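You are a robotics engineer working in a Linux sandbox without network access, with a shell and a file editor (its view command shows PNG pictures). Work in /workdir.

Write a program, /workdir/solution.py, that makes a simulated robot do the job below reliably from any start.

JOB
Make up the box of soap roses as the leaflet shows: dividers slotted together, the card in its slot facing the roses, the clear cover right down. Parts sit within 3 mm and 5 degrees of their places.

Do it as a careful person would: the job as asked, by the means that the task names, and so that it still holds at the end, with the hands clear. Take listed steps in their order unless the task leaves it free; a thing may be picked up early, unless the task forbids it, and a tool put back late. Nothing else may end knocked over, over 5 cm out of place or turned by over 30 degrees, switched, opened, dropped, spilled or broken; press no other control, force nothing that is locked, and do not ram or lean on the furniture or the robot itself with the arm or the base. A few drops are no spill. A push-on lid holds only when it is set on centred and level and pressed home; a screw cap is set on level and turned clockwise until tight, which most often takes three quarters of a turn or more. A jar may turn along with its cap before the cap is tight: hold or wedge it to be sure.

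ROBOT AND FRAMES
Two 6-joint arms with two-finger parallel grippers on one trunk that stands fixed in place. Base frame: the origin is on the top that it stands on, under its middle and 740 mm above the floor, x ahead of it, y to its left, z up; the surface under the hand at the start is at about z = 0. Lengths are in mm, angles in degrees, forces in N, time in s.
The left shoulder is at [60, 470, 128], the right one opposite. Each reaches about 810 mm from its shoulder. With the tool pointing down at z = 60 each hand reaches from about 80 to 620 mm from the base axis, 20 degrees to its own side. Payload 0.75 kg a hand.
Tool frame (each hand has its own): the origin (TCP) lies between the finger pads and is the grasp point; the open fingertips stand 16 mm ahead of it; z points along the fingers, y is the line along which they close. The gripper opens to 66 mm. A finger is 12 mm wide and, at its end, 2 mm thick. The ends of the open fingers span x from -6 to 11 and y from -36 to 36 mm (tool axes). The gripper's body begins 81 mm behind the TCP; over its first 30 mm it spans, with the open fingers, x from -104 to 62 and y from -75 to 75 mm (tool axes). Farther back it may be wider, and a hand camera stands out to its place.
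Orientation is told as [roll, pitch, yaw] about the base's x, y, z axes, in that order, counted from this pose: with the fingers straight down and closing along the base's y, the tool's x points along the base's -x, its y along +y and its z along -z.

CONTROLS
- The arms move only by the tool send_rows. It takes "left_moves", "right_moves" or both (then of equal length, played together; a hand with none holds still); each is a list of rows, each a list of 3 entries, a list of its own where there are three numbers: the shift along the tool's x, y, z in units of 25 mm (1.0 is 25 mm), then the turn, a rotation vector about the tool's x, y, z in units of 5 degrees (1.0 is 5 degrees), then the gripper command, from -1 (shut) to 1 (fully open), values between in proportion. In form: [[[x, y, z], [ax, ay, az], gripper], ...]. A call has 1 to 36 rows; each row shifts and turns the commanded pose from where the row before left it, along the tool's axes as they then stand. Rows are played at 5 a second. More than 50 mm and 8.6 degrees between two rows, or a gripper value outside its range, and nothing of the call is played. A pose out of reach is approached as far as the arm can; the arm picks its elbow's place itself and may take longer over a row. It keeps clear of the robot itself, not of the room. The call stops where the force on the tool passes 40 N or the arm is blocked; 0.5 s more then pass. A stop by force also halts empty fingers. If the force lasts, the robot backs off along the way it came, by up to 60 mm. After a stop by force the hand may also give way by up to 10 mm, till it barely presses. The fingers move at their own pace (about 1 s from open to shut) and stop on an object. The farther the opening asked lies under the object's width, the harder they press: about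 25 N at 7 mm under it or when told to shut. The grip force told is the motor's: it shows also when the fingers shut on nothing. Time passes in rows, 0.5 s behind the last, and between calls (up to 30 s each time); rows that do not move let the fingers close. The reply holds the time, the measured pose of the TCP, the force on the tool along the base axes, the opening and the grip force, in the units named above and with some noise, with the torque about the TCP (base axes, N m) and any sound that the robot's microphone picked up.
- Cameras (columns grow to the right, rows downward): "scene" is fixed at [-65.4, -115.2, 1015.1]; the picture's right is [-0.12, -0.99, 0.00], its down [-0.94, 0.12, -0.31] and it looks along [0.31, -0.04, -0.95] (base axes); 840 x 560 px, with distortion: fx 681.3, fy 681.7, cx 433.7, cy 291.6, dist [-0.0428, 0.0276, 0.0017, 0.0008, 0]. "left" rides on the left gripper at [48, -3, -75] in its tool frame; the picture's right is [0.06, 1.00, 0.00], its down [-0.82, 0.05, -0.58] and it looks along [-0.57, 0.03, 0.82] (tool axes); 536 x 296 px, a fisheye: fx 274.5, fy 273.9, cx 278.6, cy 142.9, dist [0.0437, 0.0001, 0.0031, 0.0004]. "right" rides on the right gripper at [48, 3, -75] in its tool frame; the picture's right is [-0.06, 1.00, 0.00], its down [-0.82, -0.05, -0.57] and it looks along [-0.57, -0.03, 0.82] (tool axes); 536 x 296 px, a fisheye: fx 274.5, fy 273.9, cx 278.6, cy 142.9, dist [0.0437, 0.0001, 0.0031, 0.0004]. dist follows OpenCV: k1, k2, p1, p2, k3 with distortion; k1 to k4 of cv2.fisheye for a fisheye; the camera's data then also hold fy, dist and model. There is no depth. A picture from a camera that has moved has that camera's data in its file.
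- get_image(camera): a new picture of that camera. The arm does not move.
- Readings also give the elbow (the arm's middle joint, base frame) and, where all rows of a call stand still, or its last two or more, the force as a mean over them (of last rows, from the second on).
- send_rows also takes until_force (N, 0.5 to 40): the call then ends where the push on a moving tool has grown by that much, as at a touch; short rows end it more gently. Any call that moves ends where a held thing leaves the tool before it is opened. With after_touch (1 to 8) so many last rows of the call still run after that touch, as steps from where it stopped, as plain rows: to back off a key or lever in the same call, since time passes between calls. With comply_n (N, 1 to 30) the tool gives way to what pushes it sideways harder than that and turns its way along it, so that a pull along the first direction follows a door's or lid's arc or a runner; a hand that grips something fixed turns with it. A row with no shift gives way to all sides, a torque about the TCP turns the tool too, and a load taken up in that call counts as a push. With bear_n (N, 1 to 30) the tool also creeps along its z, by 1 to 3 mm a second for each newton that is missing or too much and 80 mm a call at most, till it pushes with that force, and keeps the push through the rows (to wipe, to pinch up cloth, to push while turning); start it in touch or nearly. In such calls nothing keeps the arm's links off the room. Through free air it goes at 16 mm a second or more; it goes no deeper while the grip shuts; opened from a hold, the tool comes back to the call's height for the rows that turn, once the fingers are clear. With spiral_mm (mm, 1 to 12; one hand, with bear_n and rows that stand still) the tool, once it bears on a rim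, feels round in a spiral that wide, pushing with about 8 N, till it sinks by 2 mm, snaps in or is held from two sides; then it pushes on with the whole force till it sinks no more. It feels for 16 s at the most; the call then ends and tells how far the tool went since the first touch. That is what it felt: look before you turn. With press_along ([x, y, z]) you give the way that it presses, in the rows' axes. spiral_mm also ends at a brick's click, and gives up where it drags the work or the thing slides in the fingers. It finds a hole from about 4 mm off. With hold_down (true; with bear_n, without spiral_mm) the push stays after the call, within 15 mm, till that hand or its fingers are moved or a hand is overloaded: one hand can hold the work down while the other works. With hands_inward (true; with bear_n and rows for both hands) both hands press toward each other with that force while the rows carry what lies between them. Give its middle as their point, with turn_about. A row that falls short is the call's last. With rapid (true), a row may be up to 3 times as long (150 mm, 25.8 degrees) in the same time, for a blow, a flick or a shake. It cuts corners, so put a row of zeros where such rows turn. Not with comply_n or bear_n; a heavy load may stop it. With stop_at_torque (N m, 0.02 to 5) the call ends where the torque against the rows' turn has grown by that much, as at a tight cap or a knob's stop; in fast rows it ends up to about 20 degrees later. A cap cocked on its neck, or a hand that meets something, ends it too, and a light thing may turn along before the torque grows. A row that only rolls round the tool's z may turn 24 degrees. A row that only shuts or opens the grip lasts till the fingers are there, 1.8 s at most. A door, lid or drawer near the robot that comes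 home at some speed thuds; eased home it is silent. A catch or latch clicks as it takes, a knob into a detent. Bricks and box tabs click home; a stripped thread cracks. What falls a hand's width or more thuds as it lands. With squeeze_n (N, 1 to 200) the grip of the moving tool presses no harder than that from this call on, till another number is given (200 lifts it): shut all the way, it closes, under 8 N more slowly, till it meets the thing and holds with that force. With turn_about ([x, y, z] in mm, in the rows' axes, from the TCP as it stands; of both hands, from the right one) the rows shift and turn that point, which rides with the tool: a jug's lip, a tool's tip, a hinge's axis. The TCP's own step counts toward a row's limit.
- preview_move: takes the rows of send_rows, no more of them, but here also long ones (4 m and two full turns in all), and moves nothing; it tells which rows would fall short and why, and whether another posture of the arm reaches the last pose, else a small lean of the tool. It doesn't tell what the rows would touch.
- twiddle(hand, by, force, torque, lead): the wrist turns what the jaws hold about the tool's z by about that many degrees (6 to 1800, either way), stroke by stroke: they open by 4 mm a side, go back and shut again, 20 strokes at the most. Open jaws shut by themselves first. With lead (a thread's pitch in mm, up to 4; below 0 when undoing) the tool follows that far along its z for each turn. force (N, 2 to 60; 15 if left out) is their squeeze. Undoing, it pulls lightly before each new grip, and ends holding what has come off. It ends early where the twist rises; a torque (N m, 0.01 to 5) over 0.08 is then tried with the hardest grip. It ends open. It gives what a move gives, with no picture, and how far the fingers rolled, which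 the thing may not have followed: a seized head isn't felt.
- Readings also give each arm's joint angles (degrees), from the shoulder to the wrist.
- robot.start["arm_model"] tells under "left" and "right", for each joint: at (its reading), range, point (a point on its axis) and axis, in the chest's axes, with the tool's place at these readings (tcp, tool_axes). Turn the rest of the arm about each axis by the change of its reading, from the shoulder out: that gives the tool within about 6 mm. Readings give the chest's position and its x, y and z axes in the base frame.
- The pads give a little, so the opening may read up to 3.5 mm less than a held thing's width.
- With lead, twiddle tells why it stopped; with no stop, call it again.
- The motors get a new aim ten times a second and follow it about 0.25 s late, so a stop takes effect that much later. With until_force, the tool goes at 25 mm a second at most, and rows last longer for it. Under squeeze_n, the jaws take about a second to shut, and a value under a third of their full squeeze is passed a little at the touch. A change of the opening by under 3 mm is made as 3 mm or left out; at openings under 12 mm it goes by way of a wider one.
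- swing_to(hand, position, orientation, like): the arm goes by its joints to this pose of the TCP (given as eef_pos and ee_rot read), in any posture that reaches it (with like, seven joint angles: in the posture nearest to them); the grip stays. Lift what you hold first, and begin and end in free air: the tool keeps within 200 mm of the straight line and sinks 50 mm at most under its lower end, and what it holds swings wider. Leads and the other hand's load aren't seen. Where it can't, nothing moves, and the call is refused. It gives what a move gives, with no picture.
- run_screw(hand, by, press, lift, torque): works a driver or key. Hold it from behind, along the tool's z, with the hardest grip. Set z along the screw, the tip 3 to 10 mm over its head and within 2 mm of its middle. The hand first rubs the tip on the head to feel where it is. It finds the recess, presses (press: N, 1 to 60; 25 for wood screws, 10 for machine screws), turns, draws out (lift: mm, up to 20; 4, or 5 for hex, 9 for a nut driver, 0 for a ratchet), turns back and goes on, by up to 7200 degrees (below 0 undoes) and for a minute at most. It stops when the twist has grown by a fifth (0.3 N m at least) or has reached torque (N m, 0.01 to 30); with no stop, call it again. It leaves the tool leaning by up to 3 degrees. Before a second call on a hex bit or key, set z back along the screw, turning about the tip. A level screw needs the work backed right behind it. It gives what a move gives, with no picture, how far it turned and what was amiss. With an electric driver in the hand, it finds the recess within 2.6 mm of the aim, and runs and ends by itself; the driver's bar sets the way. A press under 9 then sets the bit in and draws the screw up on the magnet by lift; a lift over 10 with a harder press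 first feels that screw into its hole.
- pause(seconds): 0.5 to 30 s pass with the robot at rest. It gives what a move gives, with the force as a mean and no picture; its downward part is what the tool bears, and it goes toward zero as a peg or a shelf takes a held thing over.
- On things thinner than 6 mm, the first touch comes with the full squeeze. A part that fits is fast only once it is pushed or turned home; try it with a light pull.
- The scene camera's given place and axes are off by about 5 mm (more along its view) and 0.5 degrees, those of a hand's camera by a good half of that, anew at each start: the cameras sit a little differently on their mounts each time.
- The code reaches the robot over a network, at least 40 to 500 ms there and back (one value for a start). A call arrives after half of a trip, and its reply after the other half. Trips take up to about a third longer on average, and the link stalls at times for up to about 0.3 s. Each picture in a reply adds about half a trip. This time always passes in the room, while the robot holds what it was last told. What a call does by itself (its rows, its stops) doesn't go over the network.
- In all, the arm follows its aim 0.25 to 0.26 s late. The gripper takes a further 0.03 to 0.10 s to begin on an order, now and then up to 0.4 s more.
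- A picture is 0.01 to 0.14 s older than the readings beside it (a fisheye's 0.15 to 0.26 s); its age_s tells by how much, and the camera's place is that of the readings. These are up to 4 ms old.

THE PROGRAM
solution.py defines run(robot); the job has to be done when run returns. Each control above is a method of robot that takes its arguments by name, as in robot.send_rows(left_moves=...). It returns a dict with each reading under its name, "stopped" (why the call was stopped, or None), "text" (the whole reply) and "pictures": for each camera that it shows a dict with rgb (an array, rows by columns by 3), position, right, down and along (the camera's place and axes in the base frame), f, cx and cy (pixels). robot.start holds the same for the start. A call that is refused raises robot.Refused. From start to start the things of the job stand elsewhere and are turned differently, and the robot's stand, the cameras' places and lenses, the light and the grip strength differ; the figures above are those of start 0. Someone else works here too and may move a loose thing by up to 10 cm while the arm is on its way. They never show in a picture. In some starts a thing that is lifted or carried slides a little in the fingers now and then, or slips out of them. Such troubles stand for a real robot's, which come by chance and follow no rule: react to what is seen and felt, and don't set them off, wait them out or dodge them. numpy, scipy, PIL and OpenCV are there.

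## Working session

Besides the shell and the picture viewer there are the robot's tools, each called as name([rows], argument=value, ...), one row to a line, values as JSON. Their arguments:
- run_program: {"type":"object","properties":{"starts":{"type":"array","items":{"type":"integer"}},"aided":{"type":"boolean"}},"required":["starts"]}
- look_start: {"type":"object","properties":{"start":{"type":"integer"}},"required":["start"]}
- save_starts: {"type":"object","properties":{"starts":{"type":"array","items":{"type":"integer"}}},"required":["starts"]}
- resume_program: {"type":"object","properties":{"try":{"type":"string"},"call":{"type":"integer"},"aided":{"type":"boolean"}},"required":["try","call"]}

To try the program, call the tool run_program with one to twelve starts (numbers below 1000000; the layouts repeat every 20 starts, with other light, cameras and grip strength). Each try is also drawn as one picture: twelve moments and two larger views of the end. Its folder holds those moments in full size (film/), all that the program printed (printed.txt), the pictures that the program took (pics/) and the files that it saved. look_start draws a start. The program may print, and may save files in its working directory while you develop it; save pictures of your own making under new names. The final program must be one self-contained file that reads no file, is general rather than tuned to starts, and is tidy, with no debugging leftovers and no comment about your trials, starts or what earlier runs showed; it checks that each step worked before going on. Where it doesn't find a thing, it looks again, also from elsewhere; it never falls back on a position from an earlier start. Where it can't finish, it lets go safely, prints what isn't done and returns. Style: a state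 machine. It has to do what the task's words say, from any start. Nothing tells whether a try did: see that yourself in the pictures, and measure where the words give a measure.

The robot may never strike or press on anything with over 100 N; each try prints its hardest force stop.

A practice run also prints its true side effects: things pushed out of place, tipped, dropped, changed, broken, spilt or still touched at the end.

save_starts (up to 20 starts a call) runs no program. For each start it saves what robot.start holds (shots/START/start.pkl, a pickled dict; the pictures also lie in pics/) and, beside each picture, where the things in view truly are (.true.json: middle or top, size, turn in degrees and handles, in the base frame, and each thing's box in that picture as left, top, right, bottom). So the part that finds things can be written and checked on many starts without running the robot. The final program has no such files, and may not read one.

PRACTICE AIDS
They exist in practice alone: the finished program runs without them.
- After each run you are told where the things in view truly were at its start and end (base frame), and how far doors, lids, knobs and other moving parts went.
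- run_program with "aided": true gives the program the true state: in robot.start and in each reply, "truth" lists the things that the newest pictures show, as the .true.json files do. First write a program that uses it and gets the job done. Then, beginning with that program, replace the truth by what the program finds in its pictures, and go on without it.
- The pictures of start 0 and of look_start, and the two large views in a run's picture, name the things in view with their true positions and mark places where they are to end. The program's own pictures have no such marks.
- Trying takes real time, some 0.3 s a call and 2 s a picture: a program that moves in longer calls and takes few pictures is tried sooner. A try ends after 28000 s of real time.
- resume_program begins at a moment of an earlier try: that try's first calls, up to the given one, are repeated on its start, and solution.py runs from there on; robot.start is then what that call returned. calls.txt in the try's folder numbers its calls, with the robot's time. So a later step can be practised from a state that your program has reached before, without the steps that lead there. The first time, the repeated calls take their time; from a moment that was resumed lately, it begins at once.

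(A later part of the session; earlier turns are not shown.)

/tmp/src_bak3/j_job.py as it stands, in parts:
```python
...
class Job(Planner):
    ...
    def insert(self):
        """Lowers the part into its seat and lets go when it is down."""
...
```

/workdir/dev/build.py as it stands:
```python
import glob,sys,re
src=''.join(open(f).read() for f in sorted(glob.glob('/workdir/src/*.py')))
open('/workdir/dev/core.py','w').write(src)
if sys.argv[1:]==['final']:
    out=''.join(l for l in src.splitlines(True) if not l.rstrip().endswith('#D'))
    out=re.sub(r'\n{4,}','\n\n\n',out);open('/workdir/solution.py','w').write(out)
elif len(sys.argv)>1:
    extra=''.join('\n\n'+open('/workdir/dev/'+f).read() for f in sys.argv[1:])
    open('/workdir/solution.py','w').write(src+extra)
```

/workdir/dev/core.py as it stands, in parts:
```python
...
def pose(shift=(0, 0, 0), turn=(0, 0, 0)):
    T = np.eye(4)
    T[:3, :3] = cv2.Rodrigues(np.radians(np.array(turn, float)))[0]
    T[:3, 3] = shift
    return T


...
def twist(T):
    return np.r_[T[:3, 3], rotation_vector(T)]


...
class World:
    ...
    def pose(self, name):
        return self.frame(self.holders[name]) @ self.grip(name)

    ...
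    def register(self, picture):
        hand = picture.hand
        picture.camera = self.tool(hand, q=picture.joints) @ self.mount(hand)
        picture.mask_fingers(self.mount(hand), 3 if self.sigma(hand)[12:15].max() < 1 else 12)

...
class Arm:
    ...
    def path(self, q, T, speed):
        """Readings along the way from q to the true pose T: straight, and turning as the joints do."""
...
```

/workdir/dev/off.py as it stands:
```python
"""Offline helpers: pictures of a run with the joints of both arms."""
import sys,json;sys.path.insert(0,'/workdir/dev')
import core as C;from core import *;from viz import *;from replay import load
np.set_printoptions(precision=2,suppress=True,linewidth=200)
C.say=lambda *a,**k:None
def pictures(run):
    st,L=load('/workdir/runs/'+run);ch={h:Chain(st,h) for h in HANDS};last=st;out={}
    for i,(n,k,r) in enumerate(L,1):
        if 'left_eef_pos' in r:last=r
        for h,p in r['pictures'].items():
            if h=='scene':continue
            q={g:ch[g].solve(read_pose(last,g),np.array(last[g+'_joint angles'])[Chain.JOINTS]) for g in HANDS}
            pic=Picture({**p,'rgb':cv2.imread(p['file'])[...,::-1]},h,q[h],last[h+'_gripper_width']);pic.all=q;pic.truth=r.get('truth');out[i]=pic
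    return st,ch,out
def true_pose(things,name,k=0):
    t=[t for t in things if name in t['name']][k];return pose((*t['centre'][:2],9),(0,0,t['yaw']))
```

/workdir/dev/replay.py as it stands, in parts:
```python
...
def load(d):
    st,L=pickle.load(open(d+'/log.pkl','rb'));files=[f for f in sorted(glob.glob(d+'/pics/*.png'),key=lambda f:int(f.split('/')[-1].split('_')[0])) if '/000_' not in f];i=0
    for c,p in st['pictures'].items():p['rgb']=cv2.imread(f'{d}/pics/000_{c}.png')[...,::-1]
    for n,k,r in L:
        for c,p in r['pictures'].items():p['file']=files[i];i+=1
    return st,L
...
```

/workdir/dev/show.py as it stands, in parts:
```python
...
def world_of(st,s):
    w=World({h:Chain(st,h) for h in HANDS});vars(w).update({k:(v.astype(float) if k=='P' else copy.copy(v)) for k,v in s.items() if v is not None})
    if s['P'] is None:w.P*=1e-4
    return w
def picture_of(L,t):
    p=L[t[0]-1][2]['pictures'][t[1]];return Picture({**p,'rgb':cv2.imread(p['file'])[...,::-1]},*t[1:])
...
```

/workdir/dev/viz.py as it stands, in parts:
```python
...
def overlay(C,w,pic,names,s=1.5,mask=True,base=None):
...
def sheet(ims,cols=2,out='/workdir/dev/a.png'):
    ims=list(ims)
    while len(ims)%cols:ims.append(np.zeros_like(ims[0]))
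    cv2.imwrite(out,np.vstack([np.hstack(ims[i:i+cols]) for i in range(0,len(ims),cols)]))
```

```bash
cd /workdir && cat src/j_job.py
```

```text
# ---------------------------------------------------------------- the job

TOLERANCE = 3.0
MOST_TROUBLES = 7       # with one part
MOST_CORRECTIONS = 3
NUDGE = STANDING * 1.0  # how far the tray may be pushed as a part goes in


def slack(name):
    """How a part may shift and turn in the fingers."""
    if is_rose(name):
        return np.r_[0.6, 0.6, 3, 0, 0, 0]
    return np.r_[2, 1, 2, 3, 4, 4] if name == "cover" else np.r_[2, 0.5, 2, 1.5, 3, 0.6]


def play(name):
    """How a part may shift and turn as it is let go."""
    if is_rose(name):
        return np.r_[2, 2, 0.1, 0, 0, 0]
    if name == "card":
        return np.r_[1.5, 1, 0.1, 2, 0.1, 0.7]
    return np.r_[1, 1, 2, 1, 1, 0.7] if name == "cover" else np.r_[1, 1, 2, 2, 1.5, 0.7]


class Job(Planner):
    """The state machine: each state is a method that returns the next state."""

    def __init__(self, robot):
        super().__init__(robot)
        self.refused = robot.Refused
        self.seats = {}         # the parts that are in, with their seats
        self.task = None
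        self.watchers = []      # the arms whose cameras look at the seat
        self.tray_lost = True
        self.last_seen = []     # where the missing parts last were
        self.troubles, self.corrections = collections.Counter(), collections.Counter()
        self.flaws = set()      # the parts that could not be brought near enough to their seats
        self.trouble = None

    def run(self):
        state = self.search
        while state:
            say("==", state.__name__)  #D
            try:
                state = state()
            except (Trouble, self.refused) as trouble:
                self.trouble = trouble
                say("!!", trouble)  #D
                state = self.recover

    @property
    def handling(self):
        return HANDLING[KIND[self.task.name]]

    @property
    def waiting(self):
        return [name for name in KIND if name not in self.seats]

    # ------------------------------------------------------------ states

    def search(self):
        """Finds the tray and whatever part is missing."""
        self.unknown = TALLEST
        if self.tray_lost:
            self.find_tray()
            self.tray_lost = False
        if any(self.held(hand) for hand in HANDS):
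            self.unknown = BOARD_TOP + 10
            return self.carry if self.task.direct else self.relay
        if self.missing():
            self.survey(self.last_seen)
        if not self.clips:
            self.inspect("right", "long divider")
            T = self.standing("long divider")
            self.board = T @ turn(z=180 * (T[0, 1] < 0))
            self.clips = [(self.world.pose(name), SHAPES[name]) for name in KIND
                          if not is_rose(name) and name != "cover"]
        self.last_seen, self.unknown = [], BOARD_TOP + 10
        return self.choose

    def choose(self):
        """Settles on the next part, its seat, the hand and the grip."""
        if not self.waiting:
            return self.finish
        kind = KIND[self.waiting[0]]
        names = [name for name in self.waiting if KIND[name] == kind]
        seats = [seat for seat in STEPS[kind][1] if not any(seat is taken for taken in self.seats.values())]
        for name in names:
            if self.world.holders[name] == "tray":
                place = self.world.grip(name)[:2, 3]
                names, seats = [name], [min(seats, key=lambda seat: norm(seat[:2, 3] - place))]
                break
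        self.unrest = min(3, max(self.troubles[name] for name in names))
        self.task = self.plan(names, seats)
        return self.pick

    def pick(self):
        """Grips the part and lifts it."""
        world, task, handling, name = self.world, self.task, self.handling, self.task.name
        arm = self.take_turn(task.hand)
        self.inspect(task.hand, name)
        opening = self.approach(name)
        _, spin = self.stance(arm, self.gauge(arm, [name]), self.standing(name), handling, task.grip, opening)
        if spin is None:
            raise Trouble(f"the {name} cannot be gripped as planned")

        def target(height):
            return raised(self.standing(name) @ spin @ task.grip, height)

        arm.jaws = opening
        self.travel(arm, target(HOVER))
        if self.confirm([arm.picture()], name, STANDING * 0.5) is False:
            raise Lost(name)
        report("before grip", world, name)  #D
        arm.move(target(20), speed=GENTLE)
        arm.settle(target(20), within=1.0)
        self.lower(arm, target, (9, 0), free=True)
        arm.settle(target(0), within=1.5, tries=3)
        say("at grip", arm.miss(target(0)))  #D
        arm.set_jaws(0, squeeze_n=handling.squeeze)
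        say("shut", arm.opening, arm.miss(target(0)))  #D
        if not handling.holds(arm.opening):
            self.withdraw(arm, opening)
            raise Lost(name)
        off = twist(task.grip @ inverse(arm.tool) @ self.standing(name) @ spin)
        world.put(name, inverse(task.grip) @ pose6(off * (1, 0, 1, 0, 1, 0)), slack(name) * 0.4, task.hand)
        world.fixtures.discard(name)
        self.lift(arm, 25)
        self.confirm([arm.picture()], name)
        report("lifted", world, name)  #D
        return self.carry if task.direct else self.relay

    def relay(self):
        """Sets a rose down where the other hand can take it."""
        task = self.task
        arm = self.take_turn(task.hand)
        T = self.relay_place(task)
        say("relay at", T[:3, 3])  #D
        self.set_down(arm, T)
        return self.choose

    def carry(self):
        """Brings the part over its seat, and has the other camera watch."""
        task, handling, name = self.task, self.handling, self.task.name
        arm = self.take_turn(task.hand)
        _, spin = self.stance(arm, self.gauge(arm, load=False), self.world.pose("tray") @ task.seat, handling,
                              task.grip, handling.release)
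        if spin is None:
            raise OutOfReach(f"the {name} cannot be brought to its seat")
        task.end = task.seat @ spin
        self.travel(arm, self.over_seat(80 if name == "cover" else handling.entry + 22))
        self.watchers = [arm] if is_rose(name) else [*self.watch(arm), arm]
        self.sight(slack(name))
        return self.line_up

    def line_up(self):
        """Lines the part up just over the mouth of its seat."""
        name, arm = self.task.name, self.arms[self.task.hand]
        foot, entry = self.world.grip(name)[:3, 3], self.handling.entry
        arm.move(self.over_seat(entry + 9), speed=GENTLE)
        arm.settle(self.over_seat(entry + 9), foot, 1.0, 3)
        self.sight(slack(name) * 0.3)
        self.lower(arm, self.over_seat, [entry + 3], free=True)
        arm.settle(self.over_seat(entry + 3), foot)
        return self.set_in if is_rose(name) else self.slide_in

    def set_in(self):
        """Stands a rose in the middle of its cell."""
        name, arm = self.task.name, self.arms[self.task.hand]
        foot = self.world.grip(name)[:3, 3]
        self.lower(arm, self.over_seat, (22, 13, 5), free=True)
        arm.settle(self.over_seat(4), foot, 0.6, 4)
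        for height in (0, -2.5):
            self.lower(arm, self.over_seat, [height])
            if arm.miss(self.over_seat(0), foot)[2] < 2:
                break
        place = apply(inverse(self.world.pose("tray")), self.world.pose(name)[:3, 3])
        report("release", self.world, name)  #D
        self.world.put(name, pose((*place[:2], FLOOR)), play(name) * 0.3, "tray")
        self.withdraw(arm, self.handling.release)
        return self.check

    def slide_in(self):
        """Lowers a part along its guides, and lets go when it is seen to be down; the card drops home."""
        name, arm = self.task.name, self.arms[self.task.hand]
        foot, heights = self.world.grip(name)[:3, 3], np.linspace(self.handling.entry - 2, -1, 6)
        self.lower(arm, self.over_seat, heights[:3])
        self.sight(slack(name) * 0.5, NUDGE, self.watchers[:1])
        if self.misfit(name, raised(self.task.end, heights[2])) > 7.5:
            raise Trouble(f"the {name} has caught on an edge")
        self.lower(arm, self.over_seat, heights[3:5])
        for depth in (0,) if name == "card" else (1, 3.5, 6):
            self.lower(arm, self.over_seat, [-depth])
            if arm.miss(self.over_seat(0), foot)[2] < 0.7:
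                break
        self.sight(slack(name) * 0.5, NUDGE)
        if self.misfit(name, self.task.end) > 5:
            raise Trouble(f"the {name} does not go right down")
        T = self.task.end if name == "card" else inverse(self.world.pose("tray")) @ self.world.pose(name)
        self.world.put(name, T, play(name), "tray")
        self.withdraw(arm, self.handling.release)
        return self.check

    def check(self):
        """Measures how the part sits now that it is free; the card has to be seen face on for that."""
        task, name = self.task, self.task.name
        self.arms[task.hand].set_jaws(FULL_OPENING)
        try:
            self.sight(play(name) * (0.5 if is_rose(name) else 1), NUDGE)
            sure = name != "card"
        except Lost:
            sure = False
        if not sure:
            self.inspect(task.hand, name)
        if self.sits(name, task.end, 2.6 if is_rose(name) else 3.2):
            self.seats[name] = task.seat
            if "divider" in name:
                self.world.fixtures.add(name)
        return self.review if self.waiting == ["cover"] and name != "cover" else self.choose

    def review(self):
        """Measures all the roses once more before the cover goes on."""
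        centre = self.spot("tray")
        pictures = [self.view(nearer_hand(centre), centre, 240, 0)]
        self.track(pictures, "tray", NUDGE)
        pictures.append(self.second_view(nearer_hand(centre), centre, 240, 0))
        self.track(pictures[1:], "tray", NUDGE * 0.2)
        for name in filter(is_rose, KIND):
            if self.confirm(pictures, name, play(name) * 0.4) is False:
                raise Lost(name)
            report("review", self.world, name)  #D
            if not self.sits(name, self.seats[name], 2.0 + 0.25 * self.corrections[name]):
                del self.seats[name]
        return self.choose

    def recover(self):
        """Backs off after a trouble, and notes what has to be looked for."""
        name = self.task.name if self.task else None
        self.troubles[name] += 1
        self.unrest = min(3, self.troubles[name])
        lost = [self.trouble.name] if isinstance(self.trouble, Lost) else []
        arm = self.arms[self.task.hand] if self.task else None
        if arm and self.held(arm.hand):
            lost = [other for other in lost if other != name] if self.handling.holds(arm.opening) else [name]
        for other in lost:
            if other == "tray":
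                self.tray_lost = True
            else:
                self.last_seen.append(self.spot(other) * (1, 1, 0))
                self.world.forget(other)
                self.seats.pop(other, None)
        if arm and arm.tool[2, 3] < 150:
            with contextlib.suppress(Trouble, self.refused):
                self.lift(arm, 30)
        return self.search if self.troubles[name] < MOST_TROUBLES else self.finish

    def finish(self):
        """Puts down what is still in a hand, takes the hands away, and tells what is not done."""
        for hand, arm in self.arms.items():
            with contextlib.suppress(Trouble, self.refused):
                if self.held(hand):
                    self.put_aside(self.take_turn(hand))
        for hand in HANDS:
            with contextlib.suppress(Trouble, self.refused):
                self.park(hand)
        for name in self.flaws:
            print(f"Not done: the {name} does not sit exactly in its place.")
        if self.waiting:
            print(f"Not done: {', '.join(self.waiting)} ({self.trouble}).")
        elif not self.flaws:
            print("The box is made up.")

    # ------------------------------------------------------------ measuring

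    def inspect(self, hand, name):
        """Measures a part from close by, and again from other sides while that leaves a doubt."""
        seated, tried, thing, there = self.world.holders[name] == "tray", [], name, None
        while there is None and len(tried) < 3:
            picture = self.close_up(hand, name, self.world.pose(name), tried)
            tried.append(heading(self.arms[hand].tool @ DOWN))
            thing, there = "tray", not seated or self.confirm([picture], "tray", NUDGE)
            if there:
                thing, there = name, self.confirm([picture], name, play(name) if seated else STANDING * 2)
        if not there:
            raise Lost(thing)

    def track(self, pictures, name, shift):
        if not self.confirm(pictures, name, shift):
            raise Lost(name)

    def sight(self, shift, tray_shift=NUDGE * 0.3, arms=None):
        """Measures the tray and the task's part afresh."""
        pictures = [arm.picture() for arm in arms or self.watchers]
        self.track(pictures, "tray", tray_shift)
        self.track(pictures, self.task.name, shift)
        report("sight", self.world, self.task.name)  #D

    def watch(self, arm):
        """Brings the other hand's camera to where it sees the part go in, if there is such a place."""
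        watcher, T = self.arms[OTHER[arm.hand]], self.world.pose("tray") @ self.task.seat
        point = apply(T, middle(self.task.name) + (0, 0, 15))
        way = point - watcher.chain.shoulder
        yaws = np.degrees(np.arctan2(way[1], way[0])) + np.arange(-70, 71, 10)
        for least in (30, 15):
            with contextlib.suppress(OutOfReach):
                self.aim_camera(watcher, point, 300, 60, yaws[np.abs(wrap(yaws - heading(T), 180)) > least], 15)
                return [watcher]
        return []

    def misfit(self, name, seat):
        """How far a part's ends are from a seat in the tray; the ways in which it is not guided count most."""
        T = inverse(self.world.pose("tray")) @ self.world.pose(name)
        if is_rose(name):
            return norm((T - seat)[:2, 3])
        ends = lattice((-SHAPES[name].length / 2, SHAPES[name].length / 2), [0], [29 * (name == "card")])
        weights = {"cover": (0.4, 0.4, 1), "card": (1.8, 0.7, 1)}.get(name, 1)
        return norm((apply(T, ends) - apply(seat, ends)) * weights).max()

    def sits(self, name, seat, limit):
        """Whether a part is to stay as it is: it is within the limit of its seat, or cannot be taken up again."""
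        misfit = self.misfit(name, seat)
        say("misfit", name, misfit)  #D
        self.flaws.discard(name)
        if misfit > limit and self.corrections[name] < MOST_CORRECTIONS:
            with contextlib.suppress(OutOfReach):
                self.plan([name], [seat])
                self.corrections[name] += 1
                return False
        if misfit > max(limit, TOLERANCE):
            self.flaws.add(name)
        return True

    # ------------------------------------------------------------ moving a part

    def over_seat(self, height):
        """The tool's pose that holds the task's part so high above its seat."""
        return self.world.pose("tray") @ raised(self.task.end, height) @ inverse(self.world.grip(self.task.name))

    @staticmethod
    def lower(arm, target, heights, free=False):
        for height in heights:
            stopped = arm.move(target(height), speed=SLOW, free=free)
            say("down", height, arm.miss(target(height))[:3].round(1))  #D
            if stopped or arm.miss(target(height))[2] > 10:
                raise Trouble(f"the {arm.hand} hand is held up on its way down")

    def lift(self, arm, height, speed=SLOW):
        T = self.above(arm, arm.tool, arm.tool[2, 3] + height, np.inf)
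        if T is None or arm.move(T, speed=speed, free=speed > SLOW):
            raise Trouble(f"the {arm.hand} hand did not come up freely")

    def withdraw(self, arm, opening):
        arm.set_jaws(opening)
        self.lift(arm, 12)
        self.lift(arm, 35, GENTLE)

    def set_down(self, arm, T):
        name = self.held(arm.hand)
        down = T @ inverse(self.world.grip(name))
        self.travel(arm, raised(down, 25))
        self.lower(arm, lambda height: raised(down, height), (12, 4, -2))
        self.world.put(name, T, doubt(name))
        self.withdraw(arm, HANDLING[KIND[name]].approach)

    def put_aside(self, arm):
        """Sets what the hand holds on the roomiest part of the board that it reaches."""
        name = self.held(arm.hand)
        grid, room = self.free_places(name)
        gap = self.gauge(arm, load=False)
        for point in grid[np.argsort(-room)[:400:8]]:
            _, spin = self.stance(arm, gap, pose(point), self.handling, self.task.grip, self.handling.approach)
            if spin is not None:
                return self.set_down(arm, pose(point) @ spin)
        raise OutOfReach(f"there is no place to put the {name} down")


def run(robot):
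    Job(robot).run()
```

```bash
cd /workdir && ls runs 2>/dev/null | tail -20; ls; cat dev/log.sh dev/show.py dev/t18.py dev/t27.py dev/rec.py
```

```text
018_start2
018_start4
018_start6
018_start7
018_start9
019_start18
019_start19
019_start34
020_start20
020_start23
020_start25
020_start27
020_start28
020_start30
020_start32
020_start33
020_start36
020_start37
020_start41
020_start54
dev
pics
runs
shots
solution.py
src
start0
#!/bin/bash
# dev/log.sh RUN [from [to]] [grep -v pattern]
awk -v a=${2:-0} -v b=${3:-99999} '{if(match($0,/^\[[0-9]+\]/)){n=substr($0,2,RLENGTH-2)+0}; if(n>=a&&n<=b)print}' /workdir/runs/$1/debug.txt | grep -v '^ ' | grep -Ev "${4:-^$}" | sed 's/confirm //; s/long divider/L/g; s/short divider /S/g; s/pink rose /P/g; s/purple rose /V/g; s/ tray \[.*\]$//; s/  */ /g; s/\[ /[/g' | cut -c1-170
"""python dev/show.py RUN [sSCALE] [cCOLS] calls...: overlays from the snapshots of a run (N or N:x:y:w:h)"""
import sys;sys.path.insert(0,'/workdir/dev')
from off import *
def world_of(st,s):
    w=World({h:Chain(st,h) for h in HANDS});vars(w).update({k:(v.astype(float) if k=='P' else copy.copy(v)) for k,v in s.items() if v is not None})
    if s['P'] is None:w.P*=1e-4
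    return w
def picture_of(L,t):
    p=L[t[0]-1][2]['pictures'][t[1]];return Picture({**p,'rgb':cv2.imread(p['file'])[...,::-1]},*t[1:])
if __name__=='__main__':
    import pickle;d='/workdir/runs/'+sys.argv[1];a=sys.argv[2:];st,L=load(d);opt={v[0]:float(v[1:]) for v in a if v[0] in 'sc'};sc=opt.get('s',1.4)
    want={int(v.split(':')[0]):[int(u) for u in v.split(':')[1:]] for v in a if v[0].isdigit()};last={};ims={}
    for kind,call,s,tags,name,_ in pickle.load(open(d+'/snaps.pkl','rb')):
        if kind=='post' and call in want:last[call,tags[0][0],name]=s,tags[0]
    for (call,k,name),(s,t) in last.items():
        w=world_of(st,s);p=picture_of(L,t);w.register(p);ims[call,k,t[1]]=overlay(C,w,p,[name],sc,base=ims.get((call,k,t[1])))
    out=[]
    for (call,k,h),im in ims.items():
        if want[call]:x,y,w,hh=[int(v*sc) for v in want[call]];im=cv2.getRectSubPix(im,(w,hh),(x,y))
        cv2.putText(im,f'{k}{h[0]}',(5,20),0,.7,(0,255,255),2);out.append(im)
    sheet(out,int(opt.get('c',2)))
"""re-runs the failed confirms of runs with the present code: python dev/t18.py [show] RUN[:call,call]..."""
import sys;sys.path.insert(0,'/workdir/dev')
from show import *
import pickle
class Fake(Lookout):
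    def __init__(s,w):s.world=w
ims=[];args=[a for a in sys.argv[1:] if a!='show']
for a in args:
    run,*calls=a.split(':');calls=[int(c) for c in calls[0].split(',')] if calls else None
    d='/workdir/runs/'+run;st,L=load(d)
    for kind,call,s,tags,name,sl in pickle.load(open(d+'/snaps.pkl','rb')):
        if kind!='pre' or (calls and call not in calls):continue
        w=world_of(st,s);ps=[picture_of(L,t) for t in tags];log=[]
        C.say=lambda *a,**k:log.append(' '.join(map(str,a[2:]))) if a[0]=='confirm' else None
        f=Fake(w);r=f.confirm(ps,name,sl)
        if name!='tray' or r is not None:print(run[9:],call,name,log)
        if 'show' in sys.argv:
            for t,p in zip(tags,ps):
                w.register(p);im=overlay(C,w,p,[name],1.0);cv2.putText(im,f'{run[9:]}:{t[0]}{t[1][0]} {name} {r}',(5,20),0,.6,(0,255,255),2);ims.append(im)
if ims:sheet(ims,3)
import sys;sys.path.insert(0,'/workdir/dev')
from show import *
import pickle,time
def job_at(run,call):
    d='/workdir/runs/'+run;st,L=load(d);S=[s for s in pickle.load(open(d+'/snaps.pkl','rb')) if s[1]<=call]
    class R:Refused=KeyError
    r=R();r.start={**st,'pictures':{h:{**st['pictures'][h],'rgb':np.full((296,536,3),100,np.uint8)} for h in HANDS}};j=Job(r);j.world.adopt(world_of(st,S[-1][2]));j.unknown=19
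    w0=world_of(st,next(s[2] for s in S if s[4]=='long divider'));T=w0.pose('long divider');T=pose(T[:3,3],(0,0,heading(T)));j.board=T@turn(z=180*(T[0,1]<0))
    for h,a in j.arms.items():
        a.opening=a.jaws=next(r[h+'_gripper_width'] for n,k,r in L[:call][::-1] if h+'_gripper_width' in r)
        def move(*poses,a=a,**k):a.world.joints[a.hand]=a.posture(poses[-1])
        a.move=move
    return j
if __name__=='__main__':
  for call,name in ((158,'long divider'),(588,'cover'),(153,'card')):
    j=job_at('018_start2' if name=='card' else '018_start14',call);w=j.world;watcher=j.arms['left'];T=w.pose('tray')@STEPS[name][1][0];point=apply(T,middle(name)+(0,0,15));way=point-watcher.chain.shoulder
    yaws=np.degrees(np.arctan2(way[1],way[0]))+np.arange(-70,71,10);print(twist(T),twist(j.board),twist(j.arms['right'].tool@DOWN))
    for least in (30,15):
        try:
            t=time.time();j.aim_camera(watcher,point,300,60,yaws[np.abs(wrap(yaws-heading(T),180))>least],15);print(least,twist(watcher.tool@DOWN),time.time()-t);break
        except OutOfReach as e:print(least,e)
import pickle,traceback,os,time
T0=time.time()
np.set_printoptions(precision=2,suppress=True,linewidth=200)
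REC=None
def say(*a,show=None):
    if REC is None:return
    if show and REC.replay:REC.robot.show(len(REC.log),*show)
    if show:REC.snaps.append(('post',len(REC.log),state(show[0],False),[tag(show[1])],show[2][0],None))
    if a!=('',):print(f'[{len(REC.log)}]',*[round(float(v),2) if isinstance(v,(float,np.floating)) else v for v in a],file=REC.out,flush=True)
def state(w,full):return dict(x=w.x.copy(),P=w.P.astype('f4') if full else None,joints=dict(w.joints),anchors=dict(w.anchors),holders=dict(w.holders),fixtures=set(w.fixtures))
def tag(p):return (getattr(p,'call',0),p.hand,p.joints,p.opening)
plain_confirm,plain_picture=Lookout.confirm,Arm.picture
def confirm(s,pictures,name,slack=None,guess=None):
    before=state(s.world,True);r=plain_confirm(s,pictures,name,slack,guess)
    if r is not True:REC.snaps.append(('pre',len(REC.log),before,[tag(p) for p in pictures],name,slack))
    return r
def picture(s):
    p=plain_picture(s);p.call=len(REC.log);return p
Lookout.confirm,Arm.picture=confirm,picture
def truth(*names):
    T=REC.last.get('truth') or []
    return [(t['name'][:9],t['centre'],t['yaw'],t['tilt']) for t in T if any(n in t['name'] for n in names)]
def in_tray(*names):
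    T=REC.last.get('truth') or [];tr=[t for t in T if t['name']=='gift tray']
    if not tr:return None
    U=inverse(pose((*tr[0]['centre'][:2],9),(0,0,tr[0]['yaw'])))
    return [(t['name'][:9],apply(U,t['centre']).round(1).tolist(),float(wrap(t['yaw']-tr[0]['yaw'])),t['tilt']) for t in T if any(n in t['name'] for n in names) and norm(apply(U,t['centre'])[:2])<130]
def off_truth(name,T):
    key=KIND[name].split()[0];C=[t for t in REC.start.get('truth') or [] if key in t['name']]
    return np.round(min((T[:2,3]-t['centre'][:2] for t in C),key=norm)) if C else ''
def report(label,w,name):
    if REC is None:return
    U=inverse(w.pose('tray'))@w.pose(name);c=apply(U,(0,0,{'cover':43.5,'card':29}.get(name,14 if 'div' in name else 20.5)));key=KIND[name].split()[0]
    T=REC.last.get('truth') or [];tr=[t for t in T if t['name']=='gift tray']
    if tr:REC.tray=tr[0]
    out=''
    if getattr(REC,'tray',None):
        V=inverse(pose((*REC.tray['centre'][:2],9),(0,0,REC.tray['yaw'])));C=[t for t in T if key in t['name']]
        if C:t=min(C,key=lambda t:norm(apply(V,t['centre'])-c));out=f"true {apply(V,t['centre']).round(1)} {wrap(t['yaw']-REC.tray['yaw'],180):.0f} t{t['tilt']}"
    say(label,name,c.round(1),f'{wrap(heading(U),180):.1f} r{np.degrees(U[2,1]):.1f} p{-np.degrees(U[2,0]):.1f}',out,'tray',twist(w.pose('tray'))[[0,1,5]].round(1))
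class Recorder:
    def __init__(s,robot):
        global REC
        REC=s;s.robot=robot;s.start=robot.start;s.Refused=robot.Refused;s.log=[];s.snaps=[];s.last=robot.start
        s.replay=type(robot).__name__=='Replay';s.out=None if s.replay else open('debug.txt','w')
    def __getattr__(s,name):
        def call(**kw):
            t=time.time();r=getattr(s.robot,name)(**kw);r['real']=time.time()-t;s.log.append((name,kw,r));s.last=r
            if r.get('stopped'):say('   STOP',r['stopped'])
            for line in r.get('text','').split('\n'):
                if 'sound' in line or 'hear' in line:say('   ',line[:200])
            return r
        return call
    def save(s):
        def slim(r):
            r=dict(r);r['pictures']={c:{k:v for k,v in p.items() if k!='rgb'} for c,p in (r.get('pictures') or {}).items()};return r
        if not s.replay:pickle.dump((slim(s.start),[(n,k,slim(r)) for n,k,r in s.log]),open('log.pkl','wb'));pickle.dump(s.snaps,open('snaps.pkl','wb'))
real_run=run
def run(robot):
    robot=Recorder(robot)
    try: real_run(robot)
    except Exception:
        if robot.replay:raise
        say(traceback.format_exc());print(traceback.format_exc()[-300:])
    finally: say('real',time.time()-T0,'cpu',time.process_time());robot.save()
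```

```bash
cd /workdir && cat runs/020_start54/debug.txt | grep -n "cover" | head -3; dev/log.sh 020_start54 425 520 "^\[[0-9]+\] down" | head -120
```

```text
16:[24] search cover 0.91 [ 328.7  -405.02    0.86] [-2. -1.]
453:[425] plan 0.0 cover [0. 0.] right [ 0.   0.  71.8  0.   0.   0. ] True
455:[427] confirm cover None 91/122 5/30 86/92
[425] tray True 226/309 47/68 179/241
[425] P1 True 85/87 44/45 41/42
[425] review P1 [-63. 27.6 31. ] 0.0 r0.0 p-0.0 true [-62.9 26.4 30. ] -32 t0
[425] misfit P1 1.36
[425] P2 True 98/104 49/55 49/49
[425] review P2 [63.1 29. 31. ] 0.0 r0.0 p-0.0 true [62.8 28.6 31. ] 52 t0
[425] misfit P2 0.09
[425] P3 True 120/120 60/60 60/60
[425] review P3 [-0. -35.1 31. ] 0.0 r-0.0 p-0.0 true [0.2 -34.9 31. ] 46 t0
[425] misfit P3 0.12
[425] V1 True 115/120 58/60 57/60
[425] review V1 [1.4 29.5 31. ] 0.0 r-0.0 p0.0 true [1.6 29.5 30. ] -43 t0
[425] misfit V1 1.5
[425] V2 True 84/84 42/42 42/42
[425] review V2 [-63.3 -34. 31. ] 0.0 r0.0 p-0.0 true [-62.4 -34.4 30. ] 4 t0
[425] misfit V2 1.03
[425] V3 True 96/96 46/46 50/50
[425] review V3 [62.4 -33.5 31. ] 0.0 r0.0 p-0.0 true [62.8 -33.1 30. ] -61 t0
[425] misfit V3 1.64
[425] == choose
[425] plan 0.0 cover [0. 0.] right [0. 0. 71.8 0. 0. 0. ] True
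[425] == pick
[427] cover None 91/122 5/30 86/92
[427] cover None 86/115 3/26 83/89 x4
[429] cover True 142/153 45/48 97/105
[431] cover True 66/66 5/5 61/61
[431] before grip cover [-50.8 -204.2 42.6] -26.7 r-0.2 p0.7 true [-49.4 -204.9 43. ] -26 t0
[438] at grip [-0.36 -0.03 -0.68 -0.09 -0.03 0.12]
[439] shut 13.5 [-0.91 -0.28 -0.56 -0.19 0.17 0.12]
[441] cover True 39/39 5/5 34/34
[441] lifted cover [-51.8 -204.5 66.7] -26.7 r-0.4 p0.6 true [-49.4 -204.9 68. ] -26 t0
[441] == carry
[445] tray None 133/283 75/107 57/176
[445] tray True 172/293 74/107 98/186 x4
[445] cover True 122/125 18/20 104/105
[445] sight cover [3.9 0.3 130.6] -2.5 r-3.8 p0.3 true [0.9 -0.5 129. ] 0 t1
[445] == line_up
[450] tray True 189/284 80/111 109/173
[450] cover True 117/119 5/5 112/114
[450] sight cover [1.7 -0.1 89.8] 0.0 r-0.6 p0.1 true [-1.3 -0.4 89. ] 3 t3
[454] == slide_in
[457] !! the right hand is held up on its way down
[457] == recover
[458] == search
[458] == carry
[463] tray True 147/230 46/65 101/164
[463] cover True 134/148 26/31 108/117
[463] sight cover [0.6 -1.6 134.5] -0.3 r-0.8 p1.5 true [-3.6 -2.7 134. ] 3 t2
[463] == line_up
[467] tray True 139/236 42/75 97/162
[467] cover True 132/152 19/28 113/124
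[467] sight cover [0.3 0.1 87. ] 0.0 r0.1 p0.5 true [-4. -1.3 86. ] 3 t3
[468] == slide_in
[471] !! the right hand is held up on its way down
[471] == recover
[472] == search
[472] == carry
[477] tray True 140/234 45/63 95/171
[477] cover True 132/148 26/32 106/116
[477] sight cover [1.9 1. 136.4] -0.8 r-0.6 p1.6 true [-4.9 -0.9 136. ] 3 t2
[477] == line_up
[481] tray True 132/229 42/70 90/159
[481] cover True 130/156 18/30 112/126
[481] sight cover [-0.8 -0. 87.5] 0.2 r0.3 p0.7 true [-7.6 -1.7 87. ] 4 t3
[482] == slide_in
[485] !! the right hand is held up on its way down
[485] == recover
[486] == search
[486] == carry
[491] tray True 186/280 82/104 104/176
[491] cover True 129/155 20/38 109/117
[491] sight cover [-4.6 -0.7 134.2] 0.1 r-1.2 p1.2 true [-7.6 -1.7 134. ] 3 t2
[491] == line_up
[496] tray True 200/283 86/112 114/171
[496] cover True 118/120 6/7 112/113
[496] sight cover [-0.7 -0.4 88.1] 0.8 r0.7 p0.0 true [-3.6 -0.4 88. ] 3 t4
[501] == slide_in
[505] tray True 156/215 80/106 76/110
[505] cover True 85/103 5/21 80/82
[505] sight cover [-3. -1.7 65.2] -0.9 r0.9 p-3.6 true [-3.2 -1.7 65. ] 0 t5
[505] !! the cover has caught on an edge
[505] == recover
[506] == search
[506] == carry
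[511] tray True 157/252 48/82 109/170
[511] cover True 132/141 24/32 108/109
[511] sight cover [0.8 0.7 131.3] -0.3 r-1.0 p-0.1 true [0.9 1.8 131. ] 1 t3
[511] == line_up
[514] tray True 136/251 48/88 88/163
[514] cover True 125/135 13/21 112/114
[514] sight cover [-0.5 -1. 88.3] 0.2 r0.3 p0.5 true [-0.9 0.5 88. ] 1 t4
[515] == slide_in
[519] tray None 57/169 7/74 50/95
[519] tray True 94/160 42/72 52/88 x4
[519] cover True 89/92 7/9 82/83
[519] sight cover [-3.2 -3.4 66. ] -1.6 r1.4 p-4.2 true [-4.5 -2.1 66. ] 0 t6
[519] !! the cover has caught on an edge
[519] == recover
[520] == search
[520] == carry
```

```bash
cd /workdir && cat dev/pics.py; ls runs/020_start54/pics | tail -50 | tr '\n' ' '
```

```text
"""python dev/pics.py RUNDIR cols scale calls...: plain pictures of the listed calls (a-b for ranges)."""
import sys;sys.path.insert(0,'/workdir/dev')
from replay import *
st,L=load('/workdir/runs/'+sys.argv[1]);s=float(sys.argv[3]);ims=[]
for a in sys.argv[4:]:
    lo,hi=map(int,a.split('-')) if '-' in a else (int(a),)*2
    for i in range(lo,min(hi,len(L))+1):
        for c,p in L[i-1][2]['pictures'].items():
            im=cv2.resize(cv2.imread(p['file']),(int(536*s),int(296*s)),interpolation=cv2.INTER_CUBIC);cv2.putText(im,f'{i}{c[0]}',(5,20),0,.7,(0,255,255),2);ims.append(im)
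sheet(ims,int(sys.argv[2]))
521_right.json 521_right.png 530_left.json 530_left.png 531_right.json 531_right.png 534_left.json 534_left.png 535_right.json 535_right.png 545_left.json 545_left.png 546_right.json 546_right.png 550_left.json 550_left.png 551_right.json 551_right.png 560_left.json 560_left.png 566_left.json 566_left.png 567_right.json 567_right.png 569_left.json 569_left.png 570_right.json 570_right.png 575_left.json 575_left.png 580_left.json 580_left.png 581_right.json 581_right.png 584_left.json 584_left.png 585_right.json 585_right.png 596_left.json 596_left.png 602_left.json 602_left.png 603_right.json 603_right.png 606_left.json 606_left.png 607_right.json 607_right.png 613_left.json 613_left.png 
```

```bash
cd /workdir && export OMP_NUM_THREADS=1 OPENBLAS_NUM_THREADS=1; python dev/pics.py 020_start54 2 1.7 444-450 >/dev/null; python -c "
import cv2;print(cv2.imread('/workdir/dev/a.png').shape)"
```

```text
(1006, 1822, 3)
```

View /workdir/dev/a.png

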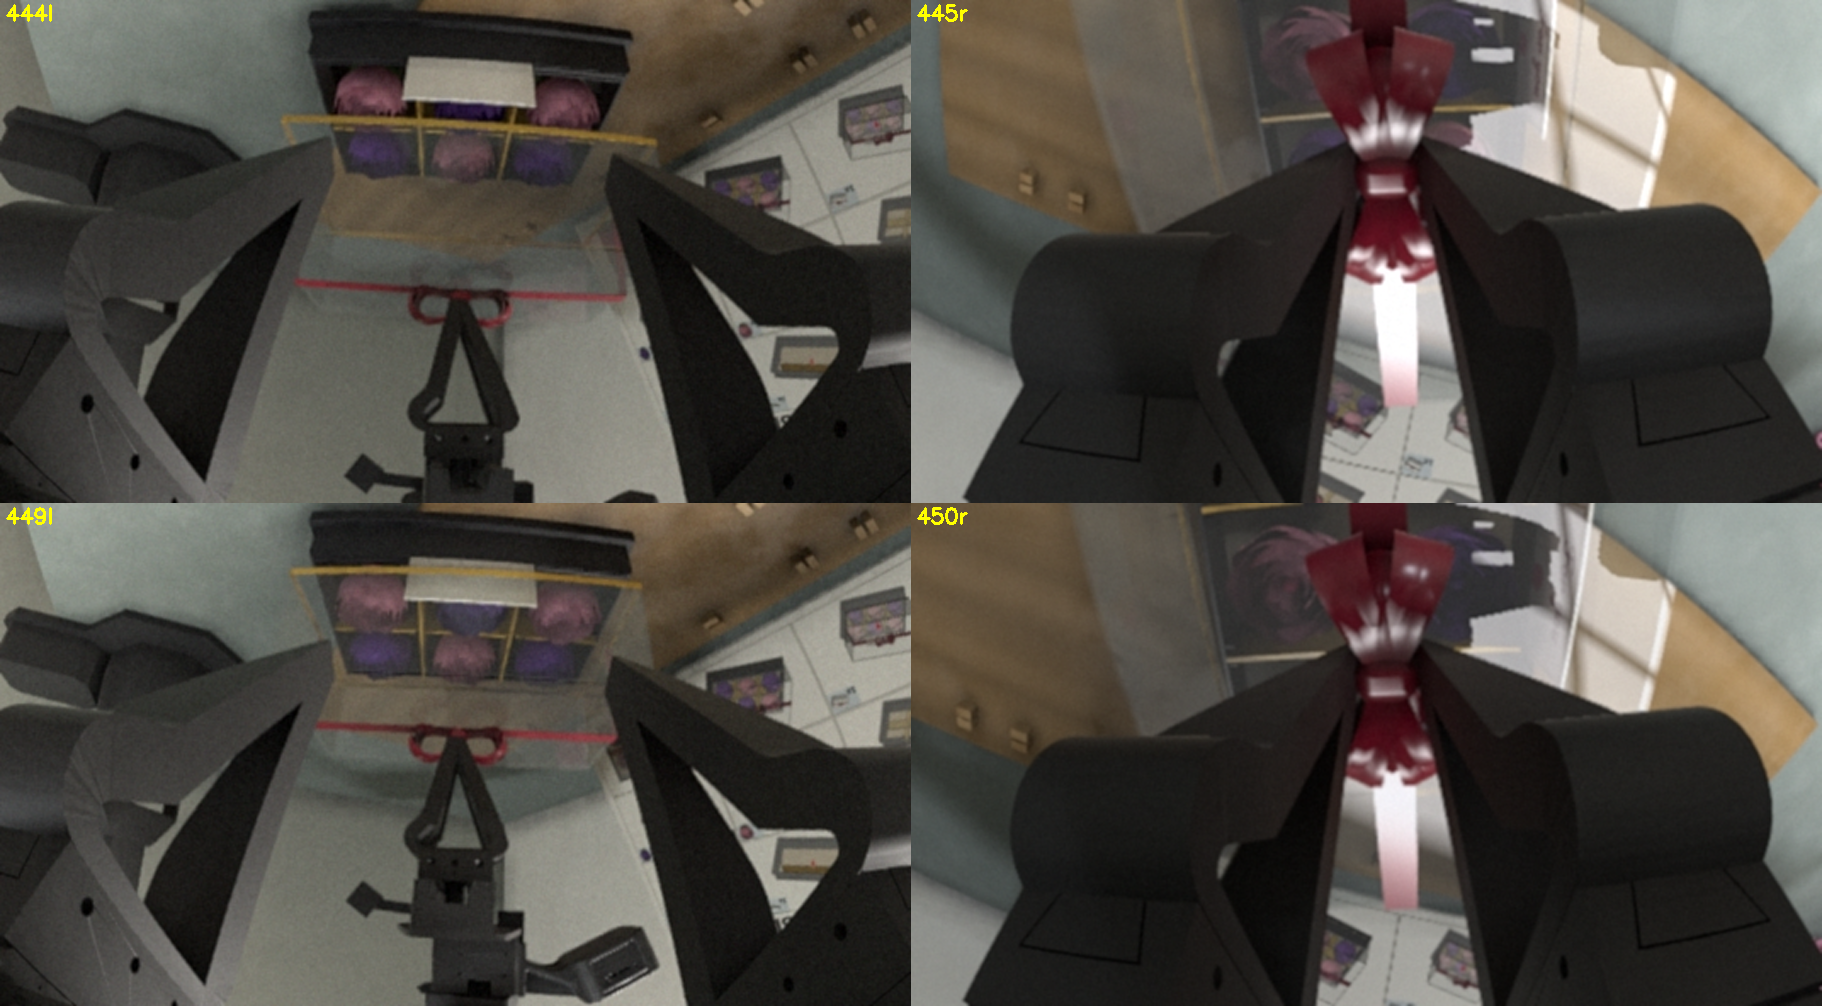

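```bash
cd /workdir && export OMP_NUM_THREADS=1 OPENBLAS_NUM_THREADS=1; python dev/build.py; cat dev/off.py; cat > dev/t28.py <<'EOF'
import sys;sys.path.insert(0,'/workdir/dev')
from show import *
import pickle
run,call=sys.argv[1],int(sys.argv[2])
d='/workdir/runs/'+run;st,L=load(d);ims=[]
for kind,c,s,tags,name,sl in pickle.load(open(d+'/snaps.pkl','rb')):
    if c==call and name=='tray':
        w=world_of(st,s);p=picture_of(L,tags[0]);w.register(p);print(kind,tags[0][:2],w.x[w.slots[p.hand]][:12],twist(w.pose('tray')))
        im=overlay(C,w,p,['tray'],1.7);cv2.putText(im,f'{kind} {tags[0][0]}',(5,20),0,.7,(0,255,255),2);ims.append(im)
sheet(ims,2)
EOF
python dev/t28.py 020_start54 445
```

```text
"""Offline helpers: pictures of a run with the joints of both arms."""
import sys,json;sys.path.insert(0,'/workdir/dev')
import core as C;from core import *;from viz import *;from replay import load
np.set_printoptions(precision=2,suppress=True,linewidth=200)
C.say=lambda *a,**k:None
def pictures(run):
    st,L=load('/workdir/runs/'+run);ch={h:Chain(st,h) for h in HANDS};last=st;out={}
    for i,(n,k,r) in enumerate(L,1):
        if 'left_eef_pos' in r:last=r
        for h,p in r['pictures'].items():
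            if h=='scene':continue
            q={g:ch[g].solve(read_pose(last,g),np.array(last[g+'_joint angles'])[Chain.JOINTS]) for g in HANDS}
            pic=Picture({**p,'rgb':cv2.imread(p['file'])[...,::-1]},h,q[h],last[h+'_gripper_width']);pic.all=q;pic.truth=r.get('truth');out[i]=pic
    return st,ch,out
def true_pose(things,name,k=0):
    t=[t for t in things if name in t['name']][k];return pose((*t['centre'][:2],9),(0,0,t['yaw']))
post (444, 'left') [-0.56 -0.46 -0.24  1.83 -0.04  0.49  0.   -0.01  0.12  0.1  -0.16  0.  ] [ 281.03 -201.03    9.      0.03    0.01   27.3 ]
post (445, 'right') [ 0.54 -0.52  0.29 -1.94 -0.32 -0.03  0.    0.05  0.06  0.06 -0.04  0.  ] [ 281.1  -200.85    9.      0.04    0.01   27.29]
post (444, 'left') [-0.46 -0.59 -0.07  1.72  0.15  0.44  0.   -0.02  0.12  0.1  -0.15  0.  ] [ 281.48 -201.63    9.      0.03    0.01   27.05]
post (445, 'right') [ 0.38 -0.57  0.3  -1.95 -0.33  0.04  0.    0.05  0.07  0.05 -0.05  0.  ] [ 281.8  -201.34    9.      0.03    0.01   27.11]
```

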